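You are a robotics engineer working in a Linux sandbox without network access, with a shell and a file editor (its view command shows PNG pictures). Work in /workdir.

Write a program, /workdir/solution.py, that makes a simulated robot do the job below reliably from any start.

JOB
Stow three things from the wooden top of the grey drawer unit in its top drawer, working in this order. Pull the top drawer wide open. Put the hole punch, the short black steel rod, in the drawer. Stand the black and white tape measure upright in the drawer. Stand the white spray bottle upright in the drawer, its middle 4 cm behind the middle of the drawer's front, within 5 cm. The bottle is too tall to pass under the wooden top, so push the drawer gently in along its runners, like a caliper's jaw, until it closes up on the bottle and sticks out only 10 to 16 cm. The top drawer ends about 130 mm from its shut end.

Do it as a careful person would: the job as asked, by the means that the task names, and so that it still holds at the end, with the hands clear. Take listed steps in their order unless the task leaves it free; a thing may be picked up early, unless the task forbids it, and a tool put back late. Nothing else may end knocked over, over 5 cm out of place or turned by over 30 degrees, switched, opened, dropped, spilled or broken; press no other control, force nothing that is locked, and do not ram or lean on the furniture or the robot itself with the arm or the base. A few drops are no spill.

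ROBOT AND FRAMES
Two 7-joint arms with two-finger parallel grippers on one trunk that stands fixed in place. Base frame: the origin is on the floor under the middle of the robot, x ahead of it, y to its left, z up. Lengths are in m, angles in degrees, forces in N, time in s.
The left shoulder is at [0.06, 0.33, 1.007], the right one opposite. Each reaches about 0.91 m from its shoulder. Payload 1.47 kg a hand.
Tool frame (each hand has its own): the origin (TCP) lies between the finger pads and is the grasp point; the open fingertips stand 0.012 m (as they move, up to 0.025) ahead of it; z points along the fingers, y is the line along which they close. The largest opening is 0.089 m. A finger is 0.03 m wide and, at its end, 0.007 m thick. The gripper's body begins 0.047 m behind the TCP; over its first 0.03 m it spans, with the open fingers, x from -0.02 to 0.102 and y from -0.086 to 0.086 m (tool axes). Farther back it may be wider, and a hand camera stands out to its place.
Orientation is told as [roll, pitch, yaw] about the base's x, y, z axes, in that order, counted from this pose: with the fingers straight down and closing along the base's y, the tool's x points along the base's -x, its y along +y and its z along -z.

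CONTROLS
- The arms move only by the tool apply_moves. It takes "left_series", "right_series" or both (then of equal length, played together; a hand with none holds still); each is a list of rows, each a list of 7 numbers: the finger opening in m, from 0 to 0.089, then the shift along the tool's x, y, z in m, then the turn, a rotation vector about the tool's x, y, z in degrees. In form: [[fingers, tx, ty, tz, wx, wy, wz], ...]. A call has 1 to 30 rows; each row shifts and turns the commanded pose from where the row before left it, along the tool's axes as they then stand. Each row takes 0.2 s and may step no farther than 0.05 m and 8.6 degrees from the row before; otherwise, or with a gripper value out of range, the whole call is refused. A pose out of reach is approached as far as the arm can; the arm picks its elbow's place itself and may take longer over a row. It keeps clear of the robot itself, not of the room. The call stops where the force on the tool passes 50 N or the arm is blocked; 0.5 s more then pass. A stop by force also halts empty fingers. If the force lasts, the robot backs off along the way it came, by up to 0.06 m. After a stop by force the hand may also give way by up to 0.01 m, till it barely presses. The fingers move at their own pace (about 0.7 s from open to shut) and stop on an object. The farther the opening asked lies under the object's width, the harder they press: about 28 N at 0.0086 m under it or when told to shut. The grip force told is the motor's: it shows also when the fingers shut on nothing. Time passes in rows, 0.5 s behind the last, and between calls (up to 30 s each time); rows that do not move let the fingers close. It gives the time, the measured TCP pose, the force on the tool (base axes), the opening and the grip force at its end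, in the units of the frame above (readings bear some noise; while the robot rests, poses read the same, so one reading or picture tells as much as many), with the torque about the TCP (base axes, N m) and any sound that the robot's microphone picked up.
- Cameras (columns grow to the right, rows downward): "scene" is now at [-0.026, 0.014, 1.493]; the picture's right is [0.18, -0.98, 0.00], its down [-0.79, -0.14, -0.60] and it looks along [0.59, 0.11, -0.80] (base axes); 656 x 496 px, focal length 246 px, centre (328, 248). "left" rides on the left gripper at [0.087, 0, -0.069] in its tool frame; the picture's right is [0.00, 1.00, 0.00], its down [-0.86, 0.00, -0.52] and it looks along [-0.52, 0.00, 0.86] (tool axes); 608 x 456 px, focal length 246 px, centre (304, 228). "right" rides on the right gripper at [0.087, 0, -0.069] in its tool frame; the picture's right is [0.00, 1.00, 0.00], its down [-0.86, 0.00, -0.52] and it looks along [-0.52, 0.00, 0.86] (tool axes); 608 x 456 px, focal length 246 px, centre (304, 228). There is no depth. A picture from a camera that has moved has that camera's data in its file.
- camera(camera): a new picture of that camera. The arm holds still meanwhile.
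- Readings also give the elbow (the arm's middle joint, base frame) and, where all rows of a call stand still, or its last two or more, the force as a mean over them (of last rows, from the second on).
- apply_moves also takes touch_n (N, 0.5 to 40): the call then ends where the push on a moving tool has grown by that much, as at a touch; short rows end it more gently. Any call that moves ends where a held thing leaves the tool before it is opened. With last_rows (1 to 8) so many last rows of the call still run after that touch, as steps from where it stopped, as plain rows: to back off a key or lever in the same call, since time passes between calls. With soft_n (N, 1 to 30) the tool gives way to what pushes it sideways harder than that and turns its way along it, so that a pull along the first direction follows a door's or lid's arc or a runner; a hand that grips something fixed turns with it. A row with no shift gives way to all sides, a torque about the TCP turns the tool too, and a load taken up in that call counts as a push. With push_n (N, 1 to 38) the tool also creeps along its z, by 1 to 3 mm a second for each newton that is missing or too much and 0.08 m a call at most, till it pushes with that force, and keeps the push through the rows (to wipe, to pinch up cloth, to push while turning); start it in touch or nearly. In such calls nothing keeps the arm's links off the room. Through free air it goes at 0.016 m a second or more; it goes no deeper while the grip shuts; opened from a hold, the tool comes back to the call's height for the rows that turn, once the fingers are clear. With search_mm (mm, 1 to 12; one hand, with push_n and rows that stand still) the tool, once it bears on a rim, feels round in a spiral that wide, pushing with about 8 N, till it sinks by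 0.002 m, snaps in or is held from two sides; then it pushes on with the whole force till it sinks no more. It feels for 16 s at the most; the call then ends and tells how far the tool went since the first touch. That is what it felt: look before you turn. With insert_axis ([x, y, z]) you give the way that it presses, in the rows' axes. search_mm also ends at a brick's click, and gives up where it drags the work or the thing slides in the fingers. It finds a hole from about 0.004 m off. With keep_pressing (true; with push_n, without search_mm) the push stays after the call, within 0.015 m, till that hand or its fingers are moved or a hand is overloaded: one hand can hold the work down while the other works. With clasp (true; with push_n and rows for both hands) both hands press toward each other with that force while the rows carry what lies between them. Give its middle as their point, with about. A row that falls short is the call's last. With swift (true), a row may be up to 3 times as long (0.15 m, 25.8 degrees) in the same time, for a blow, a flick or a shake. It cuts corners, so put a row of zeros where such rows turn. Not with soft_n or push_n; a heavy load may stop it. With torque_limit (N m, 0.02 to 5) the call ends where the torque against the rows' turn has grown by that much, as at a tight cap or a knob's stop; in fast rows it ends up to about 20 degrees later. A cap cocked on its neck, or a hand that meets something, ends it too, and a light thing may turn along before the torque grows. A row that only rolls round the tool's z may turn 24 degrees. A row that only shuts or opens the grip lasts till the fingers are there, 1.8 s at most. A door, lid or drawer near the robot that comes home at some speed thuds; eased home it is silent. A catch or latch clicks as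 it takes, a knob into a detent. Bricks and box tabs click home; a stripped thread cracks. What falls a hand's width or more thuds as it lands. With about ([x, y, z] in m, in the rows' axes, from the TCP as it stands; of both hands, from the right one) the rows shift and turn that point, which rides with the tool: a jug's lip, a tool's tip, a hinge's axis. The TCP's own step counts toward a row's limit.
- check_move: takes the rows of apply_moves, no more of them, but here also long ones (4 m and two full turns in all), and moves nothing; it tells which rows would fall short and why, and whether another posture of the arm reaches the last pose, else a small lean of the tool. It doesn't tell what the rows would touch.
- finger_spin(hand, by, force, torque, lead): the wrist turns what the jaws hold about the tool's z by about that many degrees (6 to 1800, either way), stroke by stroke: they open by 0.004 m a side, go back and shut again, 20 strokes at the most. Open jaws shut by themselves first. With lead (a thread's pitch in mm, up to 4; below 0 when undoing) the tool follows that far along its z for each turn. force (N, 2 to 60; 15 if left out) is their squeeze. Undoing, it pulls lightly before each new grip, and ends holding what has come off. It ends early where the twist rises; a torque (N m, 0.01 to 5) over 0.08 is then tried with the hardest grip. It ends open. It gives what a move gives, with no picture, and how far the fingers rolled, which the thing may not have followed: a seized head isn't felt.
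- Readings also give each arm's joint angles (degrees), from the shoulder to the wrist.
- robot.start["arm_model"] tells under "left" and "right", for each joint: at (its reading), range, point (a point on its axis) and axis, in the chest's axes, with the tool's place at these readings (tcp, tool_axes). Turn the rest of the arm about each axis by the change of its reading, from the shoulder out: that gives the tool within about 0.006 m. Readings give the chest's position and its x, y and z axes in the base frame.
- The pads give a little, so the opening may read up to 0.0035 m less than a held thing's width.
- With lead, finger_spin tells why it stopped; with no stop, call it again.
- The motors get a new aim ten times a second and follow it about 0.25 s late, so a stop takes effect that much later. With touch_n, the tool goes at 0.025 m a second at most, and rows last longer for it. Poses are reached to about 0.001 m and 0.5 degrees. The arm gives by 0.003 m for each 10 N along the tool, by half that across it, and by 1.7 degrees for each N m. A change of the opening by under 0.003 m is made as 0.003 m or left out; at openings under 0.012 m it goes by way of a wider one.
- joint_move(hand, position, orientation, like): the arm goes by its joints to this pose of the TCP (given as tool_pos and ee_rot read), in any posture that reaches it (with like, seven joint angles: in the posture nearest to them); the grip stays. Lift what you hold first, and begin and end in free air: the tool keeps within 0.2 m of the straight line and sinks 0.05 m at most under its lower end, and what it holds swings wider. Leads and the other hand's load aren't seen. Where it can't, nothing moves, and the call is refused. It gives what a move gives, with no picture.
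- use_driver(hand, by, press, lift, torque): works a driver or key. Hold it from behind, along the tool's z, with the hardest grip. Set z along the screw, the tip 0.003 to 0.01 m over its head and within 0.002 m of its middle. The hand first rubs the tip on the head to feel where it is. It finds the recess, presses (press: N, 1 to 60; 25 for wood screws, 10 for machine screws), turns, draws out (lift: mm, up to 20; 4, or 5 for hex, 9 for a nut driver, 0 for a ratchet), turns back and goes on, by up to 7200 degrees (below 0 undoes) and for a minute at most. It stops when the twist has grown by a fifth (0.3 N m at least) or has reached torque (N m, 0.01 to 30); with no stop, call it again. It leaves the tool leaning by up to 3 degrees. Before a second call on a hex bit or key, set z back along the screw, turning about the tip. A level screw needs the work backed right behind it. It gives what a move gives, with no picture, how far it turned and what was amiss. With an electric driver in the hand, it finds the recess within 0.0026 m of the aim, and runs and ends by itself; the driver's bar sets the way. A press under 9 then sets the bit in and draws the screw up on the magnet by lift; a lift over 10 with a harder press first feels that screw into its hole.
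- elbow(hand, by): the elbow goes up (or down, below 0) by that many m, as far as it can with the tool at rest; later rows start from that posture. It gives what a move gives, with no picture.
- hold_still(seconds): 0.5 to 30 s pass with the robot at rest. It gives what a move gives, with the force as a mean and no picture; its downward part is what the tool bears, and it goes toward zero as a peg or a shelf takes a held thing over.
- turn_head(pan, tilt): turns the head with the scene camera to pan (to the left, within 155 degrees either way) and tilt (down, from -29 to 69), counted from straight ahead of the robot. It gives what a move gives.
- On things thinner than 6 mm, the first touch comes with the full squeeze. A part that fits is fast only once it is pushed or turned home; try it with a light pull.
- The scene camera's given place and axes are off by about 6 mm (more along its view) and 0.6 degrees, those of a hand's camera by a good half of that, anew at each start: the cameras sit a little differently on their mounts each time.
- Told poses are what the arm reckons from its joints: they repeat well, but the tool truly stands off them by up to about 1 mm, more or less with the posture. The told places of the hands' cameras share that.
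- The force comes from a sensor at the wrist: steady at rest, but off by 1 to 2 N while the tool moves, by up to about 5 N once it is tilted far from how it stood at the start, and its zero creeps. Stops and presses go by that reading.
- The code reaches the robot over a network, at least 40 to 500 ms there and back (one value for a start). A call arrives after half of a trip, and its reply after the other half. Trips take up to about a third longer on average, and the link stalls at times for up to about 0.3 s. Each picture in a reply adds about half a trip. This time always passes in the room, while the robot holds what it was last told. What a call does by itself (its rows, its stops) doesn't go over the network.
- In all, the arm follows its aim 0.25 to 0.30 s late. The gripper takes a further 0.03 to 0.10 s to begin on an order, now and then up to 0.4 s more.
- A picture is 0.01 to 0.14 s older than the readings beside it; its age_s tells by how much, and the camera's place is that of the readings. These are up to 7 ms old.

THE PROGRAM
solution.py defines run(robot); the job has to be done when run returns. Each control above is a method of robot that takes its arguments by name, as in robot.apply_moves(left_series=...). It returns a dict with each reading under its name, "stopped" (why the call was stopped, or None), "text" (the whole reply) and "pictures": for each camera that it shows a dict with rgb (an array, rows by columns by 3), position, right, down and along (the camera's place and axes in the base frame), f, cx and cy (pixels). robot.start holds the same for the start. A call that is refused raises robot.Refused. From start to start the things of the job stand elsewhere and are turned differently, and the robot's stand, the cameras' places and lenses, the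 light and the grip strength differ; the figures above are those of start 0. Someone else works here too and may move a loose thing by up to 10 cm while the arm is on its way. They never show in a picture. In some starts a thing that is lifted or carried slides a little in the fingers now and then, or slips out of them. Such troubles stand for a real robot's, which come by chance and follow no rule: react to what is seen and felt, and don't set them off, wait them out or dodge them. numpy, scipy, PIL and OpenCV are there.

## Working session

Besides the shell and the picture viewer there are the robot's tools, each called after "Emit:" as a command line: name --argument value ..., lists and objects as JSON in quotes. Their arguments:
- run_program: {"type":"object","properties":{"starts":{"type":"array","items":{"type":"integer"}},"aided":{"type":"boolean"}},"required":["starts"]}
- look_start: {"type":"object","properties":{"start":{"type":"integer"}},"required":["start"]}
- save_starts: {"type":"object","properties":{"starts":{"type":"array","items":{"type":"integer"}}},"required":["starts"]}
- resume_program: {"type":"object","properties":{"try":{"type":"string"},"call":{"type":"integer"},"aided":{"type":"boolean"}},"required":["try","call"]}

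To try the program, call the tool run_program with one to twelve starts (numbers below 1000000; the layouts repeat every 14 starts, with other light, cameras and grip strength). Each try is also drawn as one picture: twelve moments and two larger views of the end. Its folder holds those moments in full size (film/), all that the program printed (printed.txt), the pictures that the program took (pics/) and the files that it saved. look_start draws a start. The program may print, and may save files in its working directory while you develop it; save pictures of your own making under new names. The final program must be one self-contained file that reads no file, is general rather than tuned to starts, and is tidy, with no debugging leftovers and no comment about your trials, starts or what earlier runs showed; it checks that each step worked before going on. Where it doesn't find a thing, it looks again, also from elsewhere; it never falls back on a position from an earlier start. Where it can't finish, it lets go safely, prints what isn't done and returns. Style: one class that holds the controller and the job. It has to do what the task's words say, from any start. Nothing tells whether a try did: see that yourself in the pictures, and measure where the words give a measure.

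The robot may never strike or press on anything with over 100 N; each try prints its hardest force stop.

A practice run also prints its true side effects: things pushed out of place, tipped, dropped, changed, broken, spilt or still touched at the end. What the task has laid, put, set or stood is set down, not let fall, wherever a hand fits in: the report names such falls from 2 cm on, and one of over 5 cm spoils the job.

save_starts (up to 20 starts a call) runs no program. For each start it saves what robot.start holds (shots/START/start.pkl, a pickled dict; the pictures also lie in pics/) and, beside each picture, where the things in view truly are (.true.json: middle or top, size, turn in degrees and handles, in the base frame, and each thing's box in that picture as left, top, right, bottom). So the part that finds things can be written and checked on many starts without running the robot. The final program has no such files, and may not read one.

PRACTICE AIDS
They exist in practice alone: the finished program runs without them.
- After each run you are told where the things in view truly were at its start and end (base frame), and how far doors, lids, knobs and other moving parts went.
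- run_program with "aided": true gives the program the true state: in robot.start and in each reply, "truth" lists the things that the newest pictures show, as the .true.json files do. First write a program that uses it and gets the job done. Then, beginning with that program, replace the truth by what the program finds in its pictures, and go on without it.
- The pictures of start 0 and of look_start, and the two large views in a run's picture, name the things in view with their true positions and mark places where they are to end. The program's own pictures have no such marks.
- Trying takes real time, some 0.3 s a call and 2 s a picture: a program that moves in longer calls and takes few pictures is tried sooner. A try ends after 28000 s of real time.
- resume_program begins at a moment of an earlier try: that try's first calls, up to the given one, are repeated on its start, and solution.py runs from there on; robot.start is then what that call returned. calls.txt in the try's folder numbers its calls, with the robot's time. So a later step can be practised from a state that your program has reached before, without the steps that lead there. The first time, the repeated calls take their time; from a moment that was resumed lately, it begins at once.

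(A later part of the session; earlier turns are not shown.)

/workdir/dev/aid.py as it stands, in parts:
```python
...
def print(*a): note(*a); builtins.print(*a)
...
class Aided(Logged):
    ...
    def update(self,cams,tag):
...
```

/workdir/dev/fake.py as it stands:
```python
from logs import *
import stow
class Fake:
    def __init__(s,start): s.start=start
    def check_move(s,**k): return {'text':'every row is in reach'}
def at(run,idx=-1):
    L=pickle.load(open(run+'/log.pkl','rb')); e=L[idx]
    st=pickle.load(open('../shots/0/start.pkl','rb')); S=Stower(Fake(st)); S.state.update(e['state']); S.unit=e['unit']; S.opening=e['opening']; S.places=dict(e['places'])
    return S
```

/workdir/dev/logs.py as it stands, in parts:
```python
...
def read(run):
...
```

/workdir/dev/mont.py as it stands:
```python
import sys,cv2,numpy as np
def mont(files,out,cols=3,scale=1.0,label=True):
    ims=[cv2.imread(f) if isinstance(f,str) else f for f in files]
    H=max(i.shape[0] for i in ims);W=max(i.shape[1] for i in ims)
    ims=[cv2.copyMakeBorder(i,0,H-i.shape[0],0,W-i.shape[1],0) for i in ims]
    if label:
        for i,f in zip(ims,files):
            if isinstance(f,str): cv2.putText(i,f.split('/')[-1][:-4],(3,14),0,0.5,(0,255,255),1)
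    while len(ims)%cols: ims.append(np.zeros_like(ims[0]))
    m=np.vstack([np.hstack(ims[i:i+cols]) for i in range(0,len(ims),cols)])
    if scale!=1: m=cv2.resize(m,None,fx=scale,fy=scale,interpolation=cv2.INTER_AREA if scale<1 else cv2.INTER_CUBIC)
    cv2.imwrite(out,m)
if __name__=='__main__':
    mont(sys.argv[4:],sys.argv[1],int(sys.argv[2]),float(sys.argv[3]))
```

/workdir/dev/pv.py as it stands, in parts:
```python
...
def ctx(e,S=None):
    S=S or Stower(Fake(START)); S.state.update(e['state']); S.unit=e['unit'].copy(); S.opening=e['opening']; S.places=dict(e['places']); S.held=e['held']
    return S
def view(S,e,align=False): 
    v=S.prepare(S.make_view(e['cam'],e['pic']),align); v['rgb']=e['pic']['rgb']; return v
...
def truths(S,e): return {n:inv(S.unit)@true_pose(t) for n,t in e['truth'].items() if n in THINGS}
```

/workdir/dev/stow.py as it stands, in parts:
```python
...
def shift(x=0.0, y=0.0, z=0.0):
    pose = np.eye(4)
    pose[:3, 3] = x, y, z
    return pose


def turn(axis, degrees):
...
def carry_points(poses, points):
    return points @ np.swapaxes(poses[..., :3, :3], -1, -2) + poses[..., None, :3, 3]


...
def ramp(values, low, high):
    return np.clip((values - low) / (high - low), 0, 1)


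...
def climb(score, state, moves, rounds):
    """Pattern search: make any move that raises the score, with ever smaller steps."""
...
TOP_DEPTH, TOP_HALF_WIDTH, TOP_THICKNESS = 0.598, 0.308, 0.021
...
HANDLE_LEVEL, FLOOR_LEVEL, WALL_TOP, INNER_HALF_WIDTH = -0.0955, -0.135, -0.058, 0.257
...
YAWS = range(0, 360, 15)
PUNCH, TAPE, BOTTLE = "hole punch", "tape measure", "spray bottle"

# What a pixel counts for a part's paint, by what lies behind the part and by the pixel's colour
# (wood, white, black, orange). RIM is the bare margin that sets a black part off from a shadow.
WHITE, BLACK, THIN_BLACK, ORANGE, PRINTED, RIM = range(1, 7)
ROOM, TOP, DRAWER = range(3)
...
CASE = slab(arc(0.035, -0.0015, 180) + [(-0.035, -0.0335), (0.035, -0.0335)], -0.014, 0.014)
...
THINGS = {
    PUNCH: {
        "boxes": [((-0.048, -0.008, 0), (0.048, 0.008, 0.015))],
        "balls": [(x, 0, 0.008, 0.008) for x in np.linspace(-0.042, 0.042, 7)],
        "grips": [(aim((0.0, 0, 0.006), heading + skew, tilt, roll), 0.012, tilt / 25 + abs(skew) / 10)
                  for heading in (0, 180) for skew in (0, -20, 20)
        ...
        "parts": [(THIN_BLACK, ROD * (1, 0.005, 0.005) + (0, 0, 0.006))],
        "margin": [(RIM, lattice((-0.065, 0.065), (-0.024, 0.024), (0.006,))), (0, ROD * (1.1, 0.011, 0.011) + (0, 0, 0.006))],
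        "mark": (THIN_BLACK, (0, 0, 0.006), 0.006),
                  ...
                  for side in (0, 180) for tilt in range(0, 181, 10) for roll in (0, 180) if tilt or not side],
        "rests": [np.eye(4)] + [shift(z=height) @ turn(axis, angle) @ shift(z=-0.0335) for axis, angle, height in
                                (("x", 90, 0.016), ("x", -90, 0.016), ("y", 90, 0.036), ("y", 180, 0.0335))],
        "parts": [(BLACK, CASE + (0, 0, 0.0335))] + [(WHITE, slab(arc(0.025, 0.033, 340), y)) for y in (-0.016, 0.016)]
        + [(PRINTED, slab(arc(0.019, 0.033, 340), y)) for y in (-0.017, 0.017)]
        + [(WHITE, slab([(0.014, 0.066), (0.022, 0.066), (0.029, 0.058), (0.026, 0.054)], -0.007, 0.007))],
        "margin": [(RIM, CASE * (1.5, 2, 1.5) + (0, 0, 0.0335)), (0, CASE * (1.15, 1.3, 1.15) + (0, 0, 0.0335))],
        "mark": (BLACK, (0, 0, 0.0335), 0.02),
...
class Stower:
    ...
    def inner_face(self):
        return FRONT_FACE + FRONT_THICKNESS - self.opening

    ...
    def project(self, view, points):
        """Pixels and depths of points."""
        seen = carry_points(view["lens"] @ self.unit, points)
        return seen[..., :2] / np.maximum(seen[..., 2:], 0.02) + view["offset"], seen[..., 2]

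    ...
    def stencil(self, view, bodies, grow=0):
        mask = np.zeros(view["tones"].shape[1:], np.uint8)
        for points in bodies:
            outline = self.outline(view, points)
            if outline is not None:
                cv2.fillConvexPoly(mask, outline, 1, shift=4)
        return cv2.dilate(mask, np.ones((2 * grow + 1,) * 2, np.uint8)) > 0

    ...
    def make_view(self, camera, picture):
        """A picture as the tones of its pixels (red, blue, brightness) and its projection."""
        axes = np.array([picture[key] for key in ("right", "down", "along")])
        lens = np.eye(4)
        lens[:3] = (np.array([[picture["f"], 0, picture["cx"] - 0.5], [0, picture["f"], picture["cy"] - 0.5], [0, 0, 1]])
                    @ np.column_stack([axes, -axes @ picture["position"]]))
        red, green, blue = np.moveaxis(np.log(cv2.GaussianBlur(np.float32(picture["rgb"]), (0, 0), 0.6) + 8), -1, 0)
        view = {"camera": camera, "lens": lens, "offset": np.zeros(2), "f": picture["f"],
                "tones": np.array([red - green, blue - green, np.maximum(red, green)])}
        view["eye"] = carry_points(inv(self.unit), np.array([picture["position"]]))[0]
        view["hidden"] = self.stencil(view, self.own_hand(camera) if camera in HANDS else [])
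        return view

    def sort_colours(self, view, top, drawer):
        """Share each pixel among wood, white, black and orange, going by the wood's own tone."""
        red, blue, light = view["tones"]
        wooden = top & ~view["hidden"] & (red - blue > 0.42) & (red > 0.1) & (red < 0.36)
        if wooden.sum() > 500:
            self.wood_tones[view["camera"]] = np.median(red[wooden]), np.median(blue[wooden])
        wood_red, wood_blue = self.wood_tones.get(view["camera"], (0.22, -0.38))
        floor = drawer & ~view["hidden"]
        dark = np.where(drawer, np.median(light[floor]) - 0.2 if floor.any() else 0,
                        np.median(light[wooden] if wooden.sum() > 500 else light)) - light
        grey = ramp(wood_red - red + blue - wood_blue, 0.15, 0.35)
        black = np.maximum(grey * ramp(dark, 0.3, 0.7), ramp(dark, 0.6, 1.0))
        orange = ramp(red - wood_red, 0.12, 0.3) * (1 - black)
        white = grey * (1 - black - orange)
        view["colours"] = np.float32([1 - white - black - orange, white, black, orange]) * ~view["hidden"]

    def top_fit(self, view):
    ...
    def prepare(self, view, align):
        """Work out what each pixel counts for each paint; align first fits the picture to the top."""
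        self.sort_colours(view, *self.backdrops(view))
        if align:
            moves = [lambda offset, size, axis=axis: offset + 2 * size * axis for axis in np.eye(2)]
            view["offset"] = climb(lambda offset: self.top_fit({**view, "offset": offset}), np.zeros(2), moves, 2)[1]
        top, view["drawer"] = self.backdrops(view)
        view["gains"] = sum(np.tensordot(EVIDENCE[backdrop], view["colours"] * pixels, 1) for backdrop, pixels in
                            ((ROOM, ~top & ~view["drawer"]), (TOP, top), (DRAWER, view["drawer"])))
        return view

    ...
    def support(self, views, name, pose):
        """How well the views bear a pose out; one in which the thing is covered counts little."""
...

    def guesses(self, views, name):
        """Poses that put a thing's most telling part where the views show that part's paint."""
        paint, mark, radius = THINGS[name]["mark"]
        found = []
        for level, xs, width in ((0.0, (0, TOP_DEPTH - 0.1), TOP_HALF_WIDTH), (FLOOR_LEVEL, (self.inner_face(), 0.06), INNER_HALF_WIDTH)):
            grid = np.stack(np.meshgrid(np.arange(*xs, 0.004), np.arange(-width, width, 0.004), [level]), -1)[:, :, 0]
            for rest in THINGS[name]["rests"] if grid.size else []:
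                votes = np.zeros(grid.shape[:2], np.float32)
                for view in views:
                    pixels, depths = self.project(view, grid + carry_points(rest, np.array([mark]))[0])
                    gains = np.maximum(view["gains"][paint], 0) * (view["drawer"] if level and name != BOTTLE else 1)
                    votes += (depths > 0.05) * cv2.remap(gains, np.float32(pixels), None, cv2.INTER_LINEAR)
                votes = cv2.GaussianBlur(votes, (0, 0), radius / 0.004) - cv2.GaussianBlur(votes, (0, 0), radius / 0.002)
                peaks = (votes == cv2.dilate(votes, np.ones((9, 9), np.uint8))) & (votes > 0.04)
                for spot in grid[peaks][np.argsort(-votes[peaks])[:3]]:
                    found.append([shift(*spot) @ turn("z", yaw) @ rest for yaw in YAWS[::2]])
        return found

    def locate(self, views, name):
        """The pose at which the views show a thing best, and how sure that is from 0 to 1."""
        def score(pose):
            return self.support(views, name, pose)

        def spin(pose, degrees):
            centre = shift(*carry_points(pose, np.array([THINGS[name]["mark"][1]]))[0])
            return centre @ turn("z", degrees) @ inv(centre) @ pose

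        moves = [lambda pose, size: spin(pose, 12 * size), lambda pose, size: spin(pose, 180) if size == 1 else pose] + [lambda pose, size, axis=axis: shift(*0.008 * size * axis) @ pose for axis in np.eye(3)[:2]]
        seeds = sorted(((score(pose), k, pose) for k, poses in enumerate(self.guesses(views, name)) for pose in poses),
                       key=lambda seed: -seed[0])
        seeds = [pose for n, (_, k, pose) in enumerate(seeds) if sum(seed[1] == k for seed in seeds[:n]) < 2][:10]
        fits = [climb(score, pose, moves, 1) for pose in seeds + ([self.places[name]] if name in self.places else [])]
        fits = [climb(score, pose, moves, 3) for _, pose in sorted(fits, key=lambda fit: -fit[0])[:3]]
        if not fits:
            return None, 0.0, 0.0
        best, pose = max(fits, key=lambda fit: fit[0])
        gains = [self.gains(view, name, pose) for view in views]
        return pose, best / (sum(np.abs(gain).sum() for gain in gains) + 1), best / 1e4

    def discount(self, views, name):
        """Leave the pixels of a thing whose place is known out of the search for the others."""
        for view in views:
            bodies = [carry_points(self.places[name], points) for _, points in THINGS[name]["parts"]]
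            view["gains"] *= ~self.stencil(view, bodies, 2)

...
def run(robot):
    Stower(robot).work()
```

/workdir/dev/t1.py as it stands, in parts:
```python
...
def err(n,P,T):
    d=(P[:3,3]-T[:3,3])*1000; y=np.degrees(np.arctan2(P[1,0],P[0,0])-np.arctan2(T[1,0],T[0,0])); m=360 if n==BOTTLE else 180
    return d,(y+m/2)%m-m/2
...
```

View /tmp/a.png

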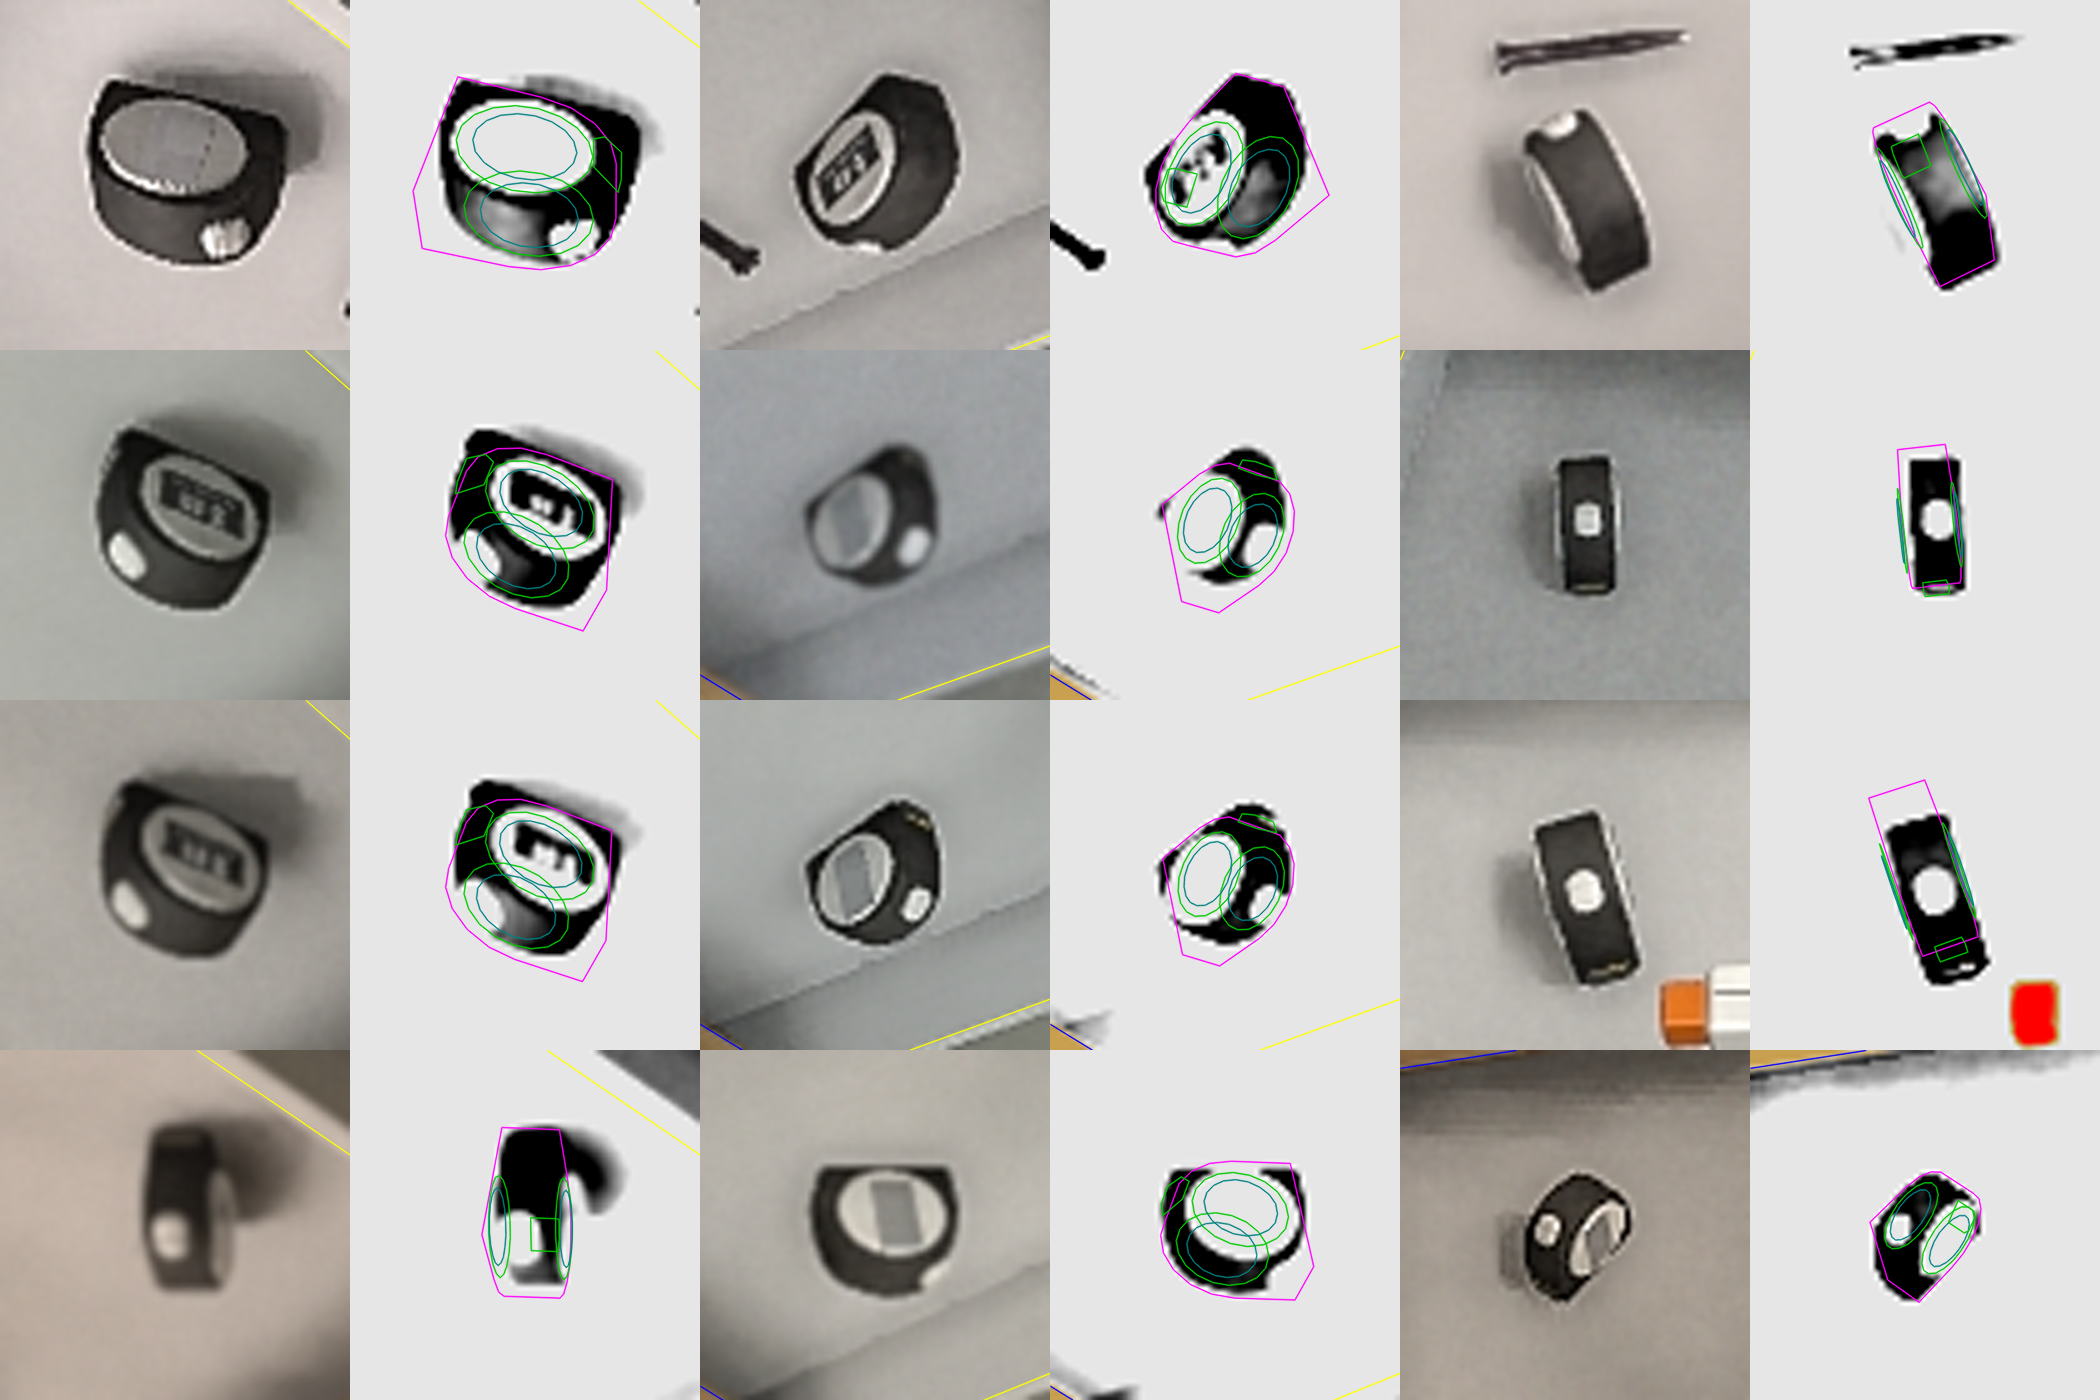

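```bash
cd /workdir/dev; python3 - <<'E'
s=open('stow.py').read()
def rep(a,b):
    global s
    assert s.count(a)==1,(s.count(a),a)
    s=s.replace(a,b)
def between(a,b,new):
    global s
    i=s.index(a); j=s.index(b,i); s=s[:i]+new+s[j:]
between("# What a pixel counts for","ROD = ",'''# What a pixel counts for a part's paint, by what lies behind the part and by what the pixel shows:
# wood, white, black, orange, and a thin dark streak. A margin is bare, unlike that of a shadow.
WHITE, BLACK, ORANGE, PRINTED, MARGIN, STREAK, STREAK_MARGIN = range(1, 8)
EVIDENCE = {
    "room": {WHITE: (-0.5, 0, -0.3, -0.5, 0), ORANGE: (-1, -1, -1, 3, 0)},
    "top": {WHITE: (-1, 1, 0.3, 0, 0), BLACK: (-1, 0.4, 1, -1, 0), ORANGE: (-1, -1, -1, 3, 0),
            PRINTED: (-0.3, 1, 0.7, 1, 0), MARGIN: (0, -0.4, -0.4, 0, 0),
            STREAK: (-0.2, 0.4, 0.2, -1, 0.8), STREAK_MARGIN: (0, -0.2, -0.2, 0, -0.5)},
    "drawer": {WHITE: (-0.5, 0, -0.3, 0, 0), BLACK: (-1, -0.7, 1, -1, 0), ORANGE: (-1, -1, -1, 3, 0),
               PRINTED: (0, 0, 0, 1, 0), MARGIN: (0, 0, -0.5, 0, 0),
               STREAK: (-1, -0.2, -0.2, -1, 1.2), STREAK_MARGIN: (0, 0, 0, 0, -0.5)},
}

''')
s=s.replace("THIN_BLACK","STREAK").replace('[(RIM, lattice','[(STREAK_MARGIN, lattice').replace('[(RIM, CASE','[(MARGIN, CASE')
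between('        "rests": [np.eye(4)] + [shift(z=height)','        "parts": [(BLACK, CASE','''        "rests": [np.eye(4)] + [shift(z=0.016) @ turn("x", angle) @ shift(z=-0.0335) for angle in (90, -90)],
''')
rep("np.median(light[floor]) - 0.2 if","np.median(light[floor]) - 0.05 if")
rep('''        view["colours"] = np.float32([1 - white - black - orange, white, black, orange]) * ~view["hidden"]
''','''        sizes = [int(0.011 * view["f"] / max(view["eye"][2] - level, 0.06)) * 2 + 1 for level in (FLOOR_LEVEL, 0)]
        filled = [cv2.morphologyEx(light, cv2.MORPH_CLOSE, np.ones((size, size), np.uint8)) for size in sizes]
        streak = ramp(np.where(drawer, *filled) - light, 0.15, 0.5) * np.minimum(black + 2 * white, 1)
        view["colours"] = np.float32([1 - white - black - orange, white, black, orange, streak]) * ~view["hidden"]
''')
between('        view["gains"] = sum(','        return view\n\n    def gains','''        view["gains"] = np.zeros((8, *top.shape), np.float32)
        for backdrop, pixels in (("room", ~top & ~view["drawer"]), ("top", top), ("drawer", view["drawer"])):
            for paint, weights in EVIDENCE[backdrop].items():
                view["gains"][paint] += np.tensordot(np.float32(weights), view["colours"], 1) * pixels
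''')
rep("[np.argsort(-votes[peaks])[:3]]:","[np.argsort(-votes[peaks])[:2]]:")
between("        seeds = sorted(","        fits = [climb(score, pose, moves, 1)",'''        seeds = [pose for poses in self.guesses(views, name) for pose in sorted(poses, key=score)[-2:]]
''')
open('stow.py','w').write(s)
s=open('pv.py').read().replace("THIN_BLACK","STREAK"); open('pv.py','w').write(s)
E
(python3 t1.py '010_start1*' '010_start2' > /tmp/o1 2>&1 & python3 t1.py '010_start[389]' > /tmp/o2 2>&1; wait); cat /tmp/o1 /tmp/o2 | cut -c1-220
```

```text
010_start10  0 o0.00 | sprt    5  -1    4° q0.75 a364.0     | tapt    3   3    5° q0.70 a 88.2     | holt    1   7    0° q0.58 a  9.2     3.0s
010_start10 11 o0.40 | sprt    5  -1    3° q0.75 a362.5     | tapt    3   1    0° q0.71 a 89.7     | hold   -0   4    1° q0.92 a 27.0     3.9s
010_start11  0 o0.00 | sprt   -0  -1    0° q0.83 a433.7     | tapt    2   1    2° q0.73 a 89.3     | holt    1   9   -3° q0.59 a  8.2     2.7s
010_start11  3 o0.35 | sprt   -3   0    2° q0.83 a431.9     | tapt   -2  -1   -4° q0.77 a 88.5     | holt   -1  17   -0° q0.60 a  8.6 BAD 3.5s
010_start11 11 o0.35 | sprt   -2   0    2° q0.82 a432.9     | tapt   -1  -1   -2° q0.76 a 87.9     | hold   -0   2    1° q0.89 a 26.0     3.9s
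010_start12  0 o0.00 | sprt    2  -2   -2° q0.90 a572.0     | tapt    3   2    4° q0.73 a 91.0     | holt    1  -1   -0° q0.67 a  8.4     4.0s
010_start12  3 o0.35 | sprt   -0  -3   -2° q0.90 a567.6     | tapt    1   0    3° q0.70 a 89.6     | holt   -0   0    3° q0.67 a  8.4     4.4s
010_start12 11 o0.35 | sprt    1  -3   -0° q0.90 a572.1     | tapt    1   0    4° q0.68 a 86.7     | hold   -0   7    2° q0.91 a 26.8     4.8s
010_start12 19 o0.35 | sprt    1  -3   -4° q0.90 a568.3     | tapd  228-370  -20° q0.31 a 16.6 BAD | hold   -0   8    0° q0.91 a 27.2     4.8s
010_start12 28 o0.35 | sprd    2  -2    2° q0.67 a120.1     | tapd    2   0    0° q0.70 a 70.5     | hold   -0   6    2° q0.89 a 26.6     4.6s
010_start12 31 o0.13 | sprd    2  -2    0° q0.80 a276.5     | tapd    6  -2   -2° q0.46 a 23.1     | hold  335-149  -68° q0.42 a  6.0 BAD 4.9s
010_start13  0 o0.00 | sprt    3  -2    2° q0.76 a323.6     | tapt   -2  -3    2° q0.67 a 94.8     | holt   -1   1   -2° q0.62 a 10.4     3.4s
010_start13 11 o0.40 | sprt    2  -2    2° q0.77 a326.4     | tapt   -1  -3    2° q0.68 a 96.8     | hold   -4  -1    3° q0.88 a 25.3     3.8s
010_start13 19 o0.40 | sprt    2  -2    5° q0.77 a325.4     | tapd   -4   0    5° q0.57 a 61.9     | hold   -4  -1    3° q0.88 a 25.0     3.2s
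010_start13 28 o0.40 | sprd    0  -2    2° q0.63 a109.8     | tapd   -3  -1    3° q0.61 a 67.0     | hold   -4   1    3° q0.89 a 25.7     3.8s
010_start13 31 o0.13 | sprd    0  -3    3° q0.79 a263.7     | tapd  -31-316  -20° q0.41 a 19.3 BAD | hold  301-152   78° q0.36 a  4.3 BAD 3.6s
010_start2  0 o0.00 | sprt    5  -1   -0° q0.72 a350.7     | tapt    4  -2    1° q0.66 a 71.7     | holt    3   0   -0° q0.58 a  9.6     3.0s
010_start2  3 o0.40 | sprt    4  -1    0° q0.73 a357.5     | tapt   -1   1   -0° q0.68 a 74.6     | holt   -0   3    1° q0.59 a  9.5     3.8s
010_start2 10 o0.40 | sprt    4  -1   -3° q0.74 a355.8     | tapt   -1   1    1° q0.66 a 72.0     | hold   -1   1   -2° q0.82 a 20.8     3.5s
010_start2 17 o0.40 | sprt    2  -1   -2° q0.74 a361.6     | tapt    1   0   -2° q0.66 a 73.3     | hold   -9 -11   -2° q0.65 a 16.4 BAD 3.8s
010_start2 24 o0.40 | sprt   -0  -1   -5° q0.75 a361.7     | tapt    3   0    1° q0.64 a 70.0     | hold   -1   0    2° q0.93 a 30.0     3.6s
010_start2 31 o0.40 | sprt    1  -1   -3° q0.73 a350.4     | tapt    3   0    1° q0.65 a 70.6     | hold    2   1   -2° q0.89 a 28.9     3.5s
010_start2 39 o0.40 | sprt    1  -1   -3° q0.74 a357.0     | tapt   -0   0   -2° q0.64 a 70.5     | hold   -1   0   -3° q0.91 a 29.7     3.4s
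010_start2 47 o0.40 | sprt    2  -1    2° q0.72 a350.0     | tapd  142-364    2° q0.39 a 25.5 BAD | hold    0   0   -3° q0.93 a 31.0     3.9s
010_start2 55 o0.40 | sprd   -3  -2   -2° q0.67 a173.8     | tapd   -4  -2   -1° q0.63 a 52.5     | hold   -3   0   -3° q0.90 a 22.7     5.2s
010_start2 62 o0.40 | sprd   -2  -2    1° q0.65 a167.4     | tapd  -13   6   65° q0.17 a 17.2 BAD | hold   -4   0   -3° q0.88 a 21.3     4.8s
010_start2 70 o0.40 | sprd   -7 -10    2° q0.50 a 86.3     | tapd   -5   0    2° q0.58 a 50.7     | hold   -3  -2   -3° q0.90 a 29.4     4.2s
010_start2 73 o0.13 | sprd    1  -2    5° q0.71 a242.5     | tapd  -92 -91   49° q0.17 a  4.0 BAD | hold  290 109   -6° q0.11 a  0.9 BAD 4.5s
010_start3  0 o0.00 | sprt    4  -2   -5° q0.76 a382.1     | tapt    4   4    7° q0.72 a 76.6     | holt    1   9   -0° q0.68 a 11.7     3.4s
010_start3 11 o0.35 | sprt    3  -3   -5° q0.76 a384.1     | tapt    3   4    5° q0.73 a 77.5     | hold   -1   1    4° q0.87 a 26.7     4.3s
010_start3 19 o0.35 | sprt    3  -2   -3° q0.76 a385.5     | tapd   -3   7   21° q0.53 a 53.8 BAD | hold    0   2    3° q0.88 a 26.6     5.5s
010_start3 28 o0.35 | sprd    3  -2    6° q0.51 a 84.3     | tapd   -3   7   24° q0.51 a 52.3 BAD | hold   -1   3    4° q0.88 a 24.7     4.0s
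010_start3 31 o0.13 | sprd   -1   2   -0° q0.74 a242.7     | tapd  -62 -61  -57° q0.47 a 15.5 BAD | hold  335 115  -75° q0.49 a  7.3 BAD 4.6s
010_start8  0 o0.00 | sprt    4  -4   -4° q0.84 a500.7     | tapt    2  -2    3° q0.67 a 81.8     | holt    2   3    1° q0.47 a  6.5     3.2s
010_start8  3 o0.40 | sprt    1  -2   -2° q0.84 a498.4     | tapt    0  -2    3° q0.66 a 80.8     | holt   -1   3   -0° q0.47 a  6.5     3.1s
010_start8 11 o0.40 | sprt    2  -4   -6° q0.84 a496.5     | tapt    0  -2    2° q0.65 a 78.6     | hold    3  -5    3° q0.88 a 25.1     3.3s
010_start8 19 o0.40 | sprt    1  -2   -2° q0.85 a500.3     | tapd   -2   5    0° q0.44 a 43.7     | hold    4  -4    3° q0.85 a 24.6     3.2s
010_start8 28 o0.40 | sprd   -3   2    2° q0.61 a104.7     | tapd    1   4    4° q0.44 a 43.2     | hold  -12  11    0° q0.87 a 23.0 BAD 3.2s
010_start8 31 o0.13 | sprd    0  -2    2° q0.77 a256.6     | tapd -107-147  -63° q0.29 a  9.6 BAD | hold  301 106   47° q0.34 a  3.5 BAD 3.7s
010_start9  0 o0.00 | sprt    4   7    0° q0.86 a328.2     | tapt    3   1    4° q0.75 a 85.3     | holt    1   4    1° q0.69 a 12.7     3.0s
010_start9 11 o0.40 | sprt    3   7    0° q0.87 a328.3     | tapt    3   0    6° q0.75 a 84.5     | hold   -1  -2    1° q0.91 a 27.2     2.9s
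010_start9 19 o0.40 | sprt    1   7    2° q0.86 a328.7     | tapd   -1   5    6° q0.66 a 62.5     | hold   -1   0    3° q0.93 a 28.0     2.8s
010_start9 28 o0.40 | sprd   -4  -5   -2° q0.63 a118.0     | tapd   -3   5   15° q0.58 a 52.3 BAD | hold   -2  -5    1° q0.90 a 26.4     2.9s
010_start9 31 o0.13 | sprd   -0  -2   -4° q0.80 a278.0     | tapd -103-124  -75° q0.30 a  8.1 BAD | hold  291 116  -59° q0.36 a  4.6 BAD 3.2s
```

```bash
cd /workdir/dev; python3 - <<'E'
s=open('stow.py').read()
def rep(a,b):
    global s
    assert s.count(a)==1,(s.count(a),a)
    s=s.replace(a,b)
def between(a,b,new):
    global s
    i=s.index(a); j=s.index(b,i); s=s[:i]+new+s[j:]
rep("streak = ramp(np.where(drawer, *filled) - light, 0.15, 0.5) * np.minimum(black + 2 * white, 1)","streak = ramp(np.where(drawer, *filled) - light, 0.15, 0.5) * np.minimum(0.5 + black + 2 * white, 1)")
rep("STREAK: (-0.2, 0.4, 0.2, -1, 0.8)","STREAK: (-0.2, 0.3, 0, -1, 1.2)")
between("    def guesses","    def discount",'''    def guesses(self, views, name):
        """Poses that put a thing's most telling part where the views show that part's paint."""
        paint, mark, radius = THINGS[name]["mark"]
        found, cell = [], 0.004
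        for level, xs, width in ((0.0, (0, TOP_DEPTH - 0.1), TOP_HALF_WIDTH),
                                 (FLOOR_LEVEL, (self.inner_face(), 0.06), INNER_HALF_WIDTH)):
            grid = np.stack(np.meshgrid(np.arange(*xs, cell), np.arange(-width, width, cell), [level]), -1)[:, :, 0]
            for rest in THINGS[name]["rests"] if grid.size else []:
                votes = np.zeros(grid.shape[:2], np.float32)
                for view in views:
                    pixels, depths = self.project(view, grid + carry_points(rest, np.array([mark]))[0])
                    gains = view["gains"][paint].clip(0, 1) * (view["drawer"] if level and name != BOTTLE else 1)
                    plan = (depths > 0.05) * cv2.remap(gains, np.float32(pixels), None, cv2.INTER_LINEAR)
                    votes += cv2.morphologyEx(plan, cv2.MORPH_CLOSE, np.ones((int(radius / cell) * 2 + 1,) * 2, np.uint8))
                votes = cv2.GaussianBlur(votes ** 2, (0, 0), radius / cell) - cv2.GaussianBlur(votes ** 2, (0, 0), 2 * radius / cell)
                peaks = (votes == cv2.dilate(votes, np.ones((9, 9), np.uint8))) & (votes > 0.03)
                for spot in grid[peaks][np.argsort(-votes[peaks])[:2]]:
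                    poses = [shift(*spot) @ turn("z", yaw) @ rest for yaw in YAWS[::2]]
                    found += sorted(poses, key=lambda pose: self.support(views, name, pose))[-2:]
        return found

    def fit(self, views, name, seeds):
        """The best pose near any of the seeds, and how well the views bear it out."""
        def score(pose):
            return self.support(views, name, pose)

        def spin(pose, degrees):
            centre = shift(*carry_points(pose, np.array([THINGS[name]["mark"][1]]))[0])
            return centre @ turn("z", degrees) @ inv(centre) @ pose

        moves = [lambda pose, size: spin(pose, 12 * size)]
        moves += [lambda pose, size, axis=axis: shift(*0.008 * size * axis) @ pose for axis in np.eye(3)[:2]]
        rough = sorted((climb(score, pose, moves, 1) for pose in seeds), key=lambda fit: -fit[0])
        seeds = [pose for _, pose in rough[:2]] + [spin(pose, degrees) for _, pose in rough[:1] for degrees in (-25, 25, 180)]
        return max((climb(score, pose, moves, 3) for pose in seeds), key=lambda fit: fit[0], default=(0, None))

''')
open('stow.py','w').write(s)
E
cat > t2.py <<'E'
from t1 import *
from multiprocessing import Pool
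def job(run):
    L=read(run); S=None; sv=[e for e in L if e['tag']=='SURVEY']; last=None; out=[]
    for k in range(0,len(sv)-2,3):
        es=sv[k:k+3]; T={}; views=[]
        for e in es: S=ctx(e,S); T.update(truths(S,e))
        key=str([np.round(P,2) for P in T.values()])
        if key==last or S.opening<0.3: continue
        last=key; views=[view(ctx(e,S),e,True) for e in es]; line='%s %2d'%(run[8:],es[0]['n']); S.places=dict(T)
        for n in (BOTTLE,TAPE,PUNCH):
            if n not in T: line+=' | unseen'; continue
            a,P=S.fit(views,n,S.guesses(views,n)); d,y=err(n,P,T[n]); keep=[v['gains'].copy() for v in views]
            a0,_=S.fit(views,n,[T[n]])
            S.places[n]=T[n]
            for v in views: v['gains'].clip(None,np.where(S.stencil(v,[carry_points(T[n],p) for _,p in THINGS[n]['parts']],5),0,9),out=v['gains'])
            f,F=S.fit(views,n,S.guesses(views,n))
            for v,g in zip(views,keep): v['gains']=g
            S.places[n]=P if norm(d)<25 else T[n]; S.discount(views,n)
            line+=' | %s%s %4.0f%4.0f%4.0f° %5.1f/%5.1f f%5.1f %s%s'%(n[:3],'d' if T[n][2,3]<-0.05 else 't',d[0],d[1],y,a,a0,f,'(%3.0f%4.0f%s)'%(F[0,3]*100,F[1,3]*100,'d' if F[2,3]<-0.05 else 't') if F is not None else ' '*10,' BAD' if norm(d)>15 or abs(y)>15 else '    ')
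        out.append(line)
    return out
if __name__=='__main__':
    cv2.setNumThreads(1)
    for o in Pool(2).imap(job,sorted(sum((glob.glob('../runs/'+a) for a in sys.argv[1:]),[]))): print('\n'.join(o),flush=True)
E
export OMP_NUM_THREADS=1 OPENBLAS_NUM_THREADS=1; time python3 t2.py '010_*' '009_start[14567]' 2>&1 | cut -c1-200
```

```text
009_start1  3 | sprt   -1  -2   2° 414.7/412.8 f-30.1 (-17  20t)     | tapt   -0   1   1° 100.5/ 99.7 f  2.1 (  8 -24d)     | holt   -0   5   2°  17.9/ 17.9 f 11.9 ( 46   2t)    
009_start1 14 | sprt    0  -4  -1° 413.1/412.7 f-30.7 (-17  20t)     | tapt   -0   0   0°  98.8/ 99.0 f -0.2 ( -3 -35t)     | hold    3   5   3°  23.2/ 23.3 f 12.5 ( 46   2t)    
009_start1 25 | sprt    1  -2   2° 411.1/411.2 f-31.4 (-17  20t)     | tapd    3   0   0°  50.3/ 50.2 f -1.5 ( -3 -39t)     | hold    3   3   3°  23.2/ 23.1 f 14.0 ( 46   2t)    
009_start1 36 | sprd    4  -3   4°  93.3/ 94.0 f-28.9 (-17  20t)     | tapd    3  -2  -1°  49.4/ 49.2 f -0.2 ( -2 -35t)     | hold    3   2   3°  23.0/ 23.1 f 16.6 ( 46   2t)    
009_start4  3 | sprt   -3   2   5° 450.2/447.6 f-23.5 (-18 -15t)     | tapt    2   1  -3°  75.7/ 75.9 f 14.8 (  5 -24d)     | holt   -2   7   2°  21.5/ 21.6 f 15.0 ( 46   3t)    
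009_start4 14 | sprt   -1  -0   0° 453.2/449.1 f-23.5 (-19 -15t)     | tapt    2   1  -5°  78.4/ 79.0 f 16.0 (  5 -24d)     | hold   -2   6   4°  27.3/ 27.8 f 14.6 ( 47   3t)    
009_start4 23 | sprt   -1   2   4° 451.0/446.4 f-23.6 (-18 -15t)     | tapt   -0   4   1°  96.8/ 96.2 f 15.8 (  4 -24d)     | hold   -2   5   3°  27.6/ 27.4 f 13.7 ( 47   3t)    
009_start4 34 | sprt   -1  -0   2° 454.0/446.8 f-23.4 (-18 -15t)     | tapd   -0   4  -4°  73.1/ 73.5 f 13.4 (  6 -24d)     | hold   -1   7   3°  26.8/ 27.1 f 12.5 ( 47   5t)    
009_start4 45 | sprd   -0   6  -4° 107.7/105.4 f-32.0 (-21  20t)     | tapd   -0   4  -4°  75.7/ 75.3 f  4.9 (  6 -24d)     | hold  660  19   0°  23.6/ 18.7 f 23.6 ( 46   2t) BAD
009_start5  3 | sprt   -2  -1   0° 484.6/484.6 f-34.0 (-14  -1d)     | tapt    2  -1  -4°  83.6/ 82.7 f-24.9 ( 51  -1t)     | holt   -2   5   2°  25.9/ 25.9 f 11.3 ( 46   6t)    
009_start5 14 | sprt   -2  -1   0° 490.3/488.6 f-34.4 (-15  -1d)     | tapt    1  -1  -1°  83.5/ 83.8 f -2.2 ( 30 -35t)     | hold   -2   1   2°  30.7/ 30.5 f 15.6 ( 47   2t)    
009_start5 25 | sprt   -3  -2  -1° 483.0/483.4 f-29.1 (-16  14t)     | tapd   -2   2  -2°  78.9/ 79.4 f -2.0 ( 32 -35t)     | hold   -2   3   2°  30.6/ 30.7 f 16.6 ( 47   2t)    
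009_start5 36 | sprd   -0   1   0° 119.4/119.1 f-36.7 (-15  -6d)     | tapd   -2   3  -1°  82.8/ 83.8 f -1.9 ( 33 -35t)     | hold   -2   0   2°  29.1/ 29.0 f 23.4 ( 46   2t)    
009_start6  3 | sprt    1  -0  -2° 352.3/353.3 f-40.4 (-18 -23d)     | tapt    2   6   5°  56.1/ 56.2 f 21.6 (  8 -15d)     | holt   -0   5   0°  17.9/ 17.9 f 15.2 ( 46   2t)    
009_start6 14 | sprt   -0  -1   0° 351.6/352.1 f-89.5 ( 16 -26t)     | tapt   -2   4   5°  57.0/ 57.2 f 19.5 (  7 -15d)     | hold    2   5   2°  29.8/ 29.8 f 14.6 ( 46   2t)    
009_start6 25 | sprt   -1  -1  -1° 354.2/353.7 f-28.0 (-18  15t)     | tapd    3   5   2°  55.0/ 54.5 f 19.0 (  7 -18d)     | hold    2   4   2°  29.7/ 29.6 f 11.6 ( 46   6t)    
009_start6 36 | sprd    2   2   0° 103.7/103.7 f-66.4 (  1 -27t)     | tapd    2   2   0°  54.7/ 54.6 f 16.8 (  7 -18d)     | hold    3   8   3°  27.6/ 26.7 f 22.4 ( 46   2t)    
009_start7  3 | sprt    4   0   0° 344.5/346.8 f-20.0 (-16  -8d)     | tapt    2   1  -1°  78.5/ 78.4 f-37.2 (  8   2t)     | holt    2   3   0°  24.1/ 24.0 f 11.4 ( 46   1t)    
009_start7 14 | sprt    3   0  -2° 343.8/346.2 f-21.0 (-16  -8d)     | tapt   -0   0  -5°  78.3/ 78.4 f  0.0 ( 64   6t)     | hold   -2  -1  -1°  27.9/ 29.0 f 11.5 ( 46   1t)    
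009_start7 21 | sprt    2  -1   0° 346.6/347.6 f-21.8 (-16  -8d)     | tapt   -0   1   0°  79.2/ 79.3 f -inf (-33 -26d)     | hold   -5   3  -4°  26.7/ 27.2 f 11.7 ( 46   1t)    
009_start7 32 | sprt    2   0  -3° 349.4/349.9 f-20.4 (-15  -8d)     | tapt   -0   1   0°  78.7/ 78.6 f -1.1 ( 29 -35t)     | hold   -3   2  -3°  27.3/ 28.5 f 11.2 ( 46   2t)    
009_start7 43 | sprt    2   0  -0° 348.0/348.9 f-23.4 (-16  -8d)     | tapd   -1   2   5°  42.7/ 42.3 f  0.0 ( 70   4t)     | hold   -2   0  -2°  29.8/ 29.9 f 11.7 ( 46   2t)    
009_start7 54 | sprd    0  -0  -2° 105.9/106.2 f-20.5 (-15  -8d)     | tapd   -2   1   4°  46.1/ 46.4 f -inf (-33 -26d)     | hold    8 -10  -2°  19.4/ 23.1 f 11.0 ( 46   2t)    
010_start10  3 | sprt    2  -1   0° 362.6/362.9 f-27.2 (-17  -7d)     | tapt    2   1  -2°  90.1/ 90.4 f -0.0 ( 21  10t)     | holt   -0   5   0°  21.1/ 21.1 f 18.3 ( 47   2t)    
010_start10 11 | sprt    4  -1  -2° 363.6/365.3 f-27.0 (-16  -7d)     | tapt    4   1  -1°  89.9/ 90.4 f -0.3 ( 60 -37t)     | hold   -1   6   2°  27.4/ 27.7 f 19.0 ( 47   2t)    
010_start11  3 | sprt   -3   0   2° 432.1/432.7 f-37.4 (-15  -6d)     | tapt   -2  -1  -4°  88.3/ 89.1 f 18.0 (  4 -22d)     | holt   -2   4   0°  20.7/ 20.8 f 16.0 ( 46   2t)    
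010_start11 11 | sprt   -2   0   2° 432.9/434.2 f-36.7 (-14  -6d)     | tapt   -1  -1  -2°  87.9/ 87.8 f 31.0 (  2 -24d)     | hold   -2   6   2°  26.2/ 25.8 f 16.7 ( 46   2t)    
010_start12  3 | sprt    1  -3  -1° 568.4/567.8 f-20.9 ( 12  15t)     | tapt    1   0   3°  89.6/ 90.1 f-35.0 (  7  -1t)     | holt  352  76   5°  17.7/ 16.3 f 21.7 ( 46   2t) BAD
010_start12 11 | sprt    1  -3  -1° 572.3/571.7 f-20.6 ( 12  15t)     | tapt    1   0   4°  86.7/ 87.3 f -0.3 (  1 -35t)     | hold    1   6   1°  27.5/ 27.5 f 17.7 ( 46   7t)    
010_start12 19 | sprt    1  -3  -3° 568.6/568.8 f-21.5 ( 12  15t)     | tapd    2   1   1°  82.4/ 81.7 f -0.3 ( -2 -35t)     | hold   -0   5   1°  27.5/ 27.7 f 23.7 ( 46   2t)    
010_start12 28 | sprd    2  -2   2° 120.1/121.1 f-31.5 (-17  20t)     | tapd    2   0  -1°  70.9/ 70.4 f -0.3 (  2 -35t)     | hold   -0   2   0°  26.6/ 27.1 f 24.2 ( 46   2t)    
010_start13  3 | sprt    2  -2   2° 325.1/326.6 f-25.5 (-17  -8d)     | tapt   -3  -3   6°  94.0/ 93.5 f 31.8 (  9 -22d)     | holt   -2   2   2°  22.8/ 22.9 f 14.0 ( 47   2t)    
010_start13 11 | sprt    2  -1   3° 328.0/328.1 f-26.5 (-16  -7d)     | tapt   -1  -3   2°  96.8/ 96.0 f 33.8 (  9 -22d)     | hold   -5   2   1°  25.6/ 25.8 f 14.1 ( 47   2t)    
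010_start13 19 | sprt    2  -2   5° 325.4/326.4 f-25.5 (-17  -8d)     | tapd   -4   0   4°  62.4/ 62.4 f 28.4 (  9 -16d)     | hold   -4  -1   3°  25.0/ 25.4 f 14.1 ( 47   2t)    
010_start13 28 | sprd    0  -2   0° 110.7/110.4 f-23.2 (-16  -8d)     | tapd   -3  -1   3°  67.0/ 67.1 f 25.6 ( 10 -17d)     | hold   -4   1   3°  25.7/ 25.4 f 16.0 ( 47   1t)    
010_start2  3 | sprt    4  -1  -0° 358.3/356.0 f-26.9 (-30 -16t)     | tapt    3   0  -1°  74.7/ 74.1 f 21.5 (  6 -22d)     | holt   -0   5  -0°  22.5/ 22.6 f  9.0 ( 46   3t)    
010_start2 10 | sprt    4  -1  -4° 356.2/355.6 f-26.3 (-16 -14t)     | tapt    3   0  -1°  72.1/ 71.6 f 21.3 (  5 -22d)     | hold   -3   7  -1°  21.0/ 21.1 f  8.4 ( 46   2t)    
010_start2 17 | sprt    2  -1  -2° 361.6/358.3 f-64.0 ( 16 -28t)     | tapt    3   0   1°  73.9/ 72.6 f 19.5 (  5 -22d)     | hold   -1   0  -2°  22.3/ 22.4 f  8.7 ( 46   2t)    
010_start2 24 | sprt   -0  -1   1° 363.6/359.8 f-64.5 ( 16 -28t)     | tapt    3   0   1°  70.0/ 69.3 f 18.7 (  5 -22d)     | hold   -1   0   2°  30.1/ 30.3 f  8.7 ( 46   2t)    
010_start2 31 | sprt    1  -1  -3° 350.4/349.8 f-28.6 (-16 -10d)     | tapt    3   0  -1°  70.7/ 68.9 f 20.0 (  7 -22d)     | hold    4   0  -1°  28.9/ 28.6 f  8.6 ( 46   2t)    
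010_start2 39 | sprt    1  -1  -3° 357.0/354.5 f-64.4 ( 16 -28t)     | tapt   -0   0  -2°  70.5/ 69.2 f 18.1 (  5 -22d)     | hold    6   1  -2°  30.1/ 30.3 f  8.2 ( 47   2t)    
010_start2 47 | sprt    2  -1   1° 350.4/345.8 f-25.7 (-22   4t)     | tapd  142-364   2°  25.5/ 50.5 f 25.5 (  5 -23d) BAD | hold    5   2  -2°  31.0/ 30.6 f  8.0 ( 46   2t)    
010_start2 55 | sprd   -4  -2  -1° 174.3/173.1 f-33.8 (-18   9t)     | tapd   -3  16 -11°  20.7/ 53.3 f 26.0 (  4 -24d) BAD | hold    4   2  -2°  23.5/ 23.0 f 13.1 ( 47  -1t)    
010_start2 62 | sprd   -3  -2  -3° 168.9/167.7 f-32.5 (-19  12t)     | tapd   31  -4  88°  18.0/ 54.7 f 15.7 (  5 -22d) BAD | hold    1   1  -3°  22.4/ 22.3 f 12.0 ( 47  -0t)    
010_start2 70 | sprd   -8 -11  -1°  87.1/ 87.0 f-27.4 (-16 -10d)     | tapd   -5   0   2°  50.7/ 50.5 f 18.9 (  5 -23d)     | hold   -3  -2  -2°  29.9/ 30.4 f 12.5 ( 47   0t)    
010_start3  3 | sprt    3  -2  -3° 387.5/387.9 f-45.9 (-15 -22d)     | tapt    1   2   2°  77.9/ 77.7 f 42.9 (  2 -25d)     | holt   -0   6   2°  23.3/ 23.4 f 12.7 ( 46  10t)    
010_start3 11 | sprt    3  -3  -4° 384.1/385.0 f-48.0 (-16 -23d)     | tapt    3   4   5°  77.5/ 77.7 f 21.5 (  5 -22d)     | hold   -1   1   4°  26.7/ 27.0 f 12.9 ( 46   8t)    
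010_start3 19 | sprt    3  -2  -3° 385.5/386.0 f-48.4 (-16 -23d)     | tapd   -1   3   8°  57.5/ 57.6 f 15.0 (  7 -19d)     | hold    0   1   2°  27.1/ 27.1 f 16.1 ( 46   7t)    
010_start3 28 | sprd    0  -2   2°  88.9/ 88.9 f-34.8 (-17  19t)     | tapd   -3   6  18°  54.2/ 57.6 f 32.0 (  4 -24d) BAD | hold   -1   3   4°  24.7/ 24.8 f 22.4 ( 46   2t)    
010_start8  3 | sprt    1  -2  -2° 498.4/507.4 f-31.2 (-17  -4d)     | tapt   -1   0   2°  80.8/ 82.0 f 12.6 (  7  -8d)     | holt   -2   4   1°  19.2/ 19.2 f 17.1 ( 47  -0t)    
010_start8 11 | sprt    1  -2  -2° 497.8/506.0 f-27.8 (-21  22t)     | tapt    0  -2   2°  78.6/ 79.0 f 11.9 (  7  -8d)     | hold   -0  -1   2°  26.8/ 27.4 f 16.9 ( 47  -1t)    
010_start8 19 | sprt   -0  -2  -2° 501.5/507.2 f-31.0 (-17  -3d)     | tapd   -2   1  -2°  44.3/ 45.7 f 10.4 (  7  -8d)     | hold  557 138 -49°  18.8/ 27.5 f 18.8 ( 47   1t) BAD
010_start8 28 | sprd   -2   2  -0° 106.2/109.6 f-29.8 (-17  -3d)     | tapd   -0   2   1°  44.3/ 44.3 f-20.5 ( 52  -4t)     | hold  557 134 -49°  21.4/ 24.8 f 21.4 ( 47   0t) BAD
010_start9  3 | sprt    3   7  -0° 329.5/330.6 f-71.4 ( 17 -28t)     | tapt   -0   1  -0°  79.9/ 80.4 f 23.6 (  4 -22d)     | holt   -1   5   2°  25.0/ 24.9 f 24.4 ( 47   3t)    
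010_start9 11 | sprt    4   7  -0° 328.5/328.9 f-70.9 ( 19 -28t)     | tapt    3  -1   1°  83.9/ 84.3 f 23.1 (  4 -22d)     | hold   -0   0   3°  27.6/ 27.7 f 25.3 ( 47   3t)    
010_start9 19 | sprt    1   7   1° 329.1/328.0 f-69.7 ( 16 -28t)     | tapd   -1   3   0°  63.9/ 64.0 f 20.3 (  4 -22d)     | hold   -1   0   3°  28.0/ 28.3 f 23.8 ( 47   3t)    
010_start9 28 | sprd   -4  -5  -2° 118.7/119.5 f-69.9 ( -0 -29t)     | tapd   -2   1   5°  59.2/ 58.6 f 13.7 (  4 -22d)     | hold   -2  -5   2°  26.6/ 27.1 f 22.5 ( 46   2t)    
real	2m51.143s
user	5m25.335s
sys	0m1.490s
```

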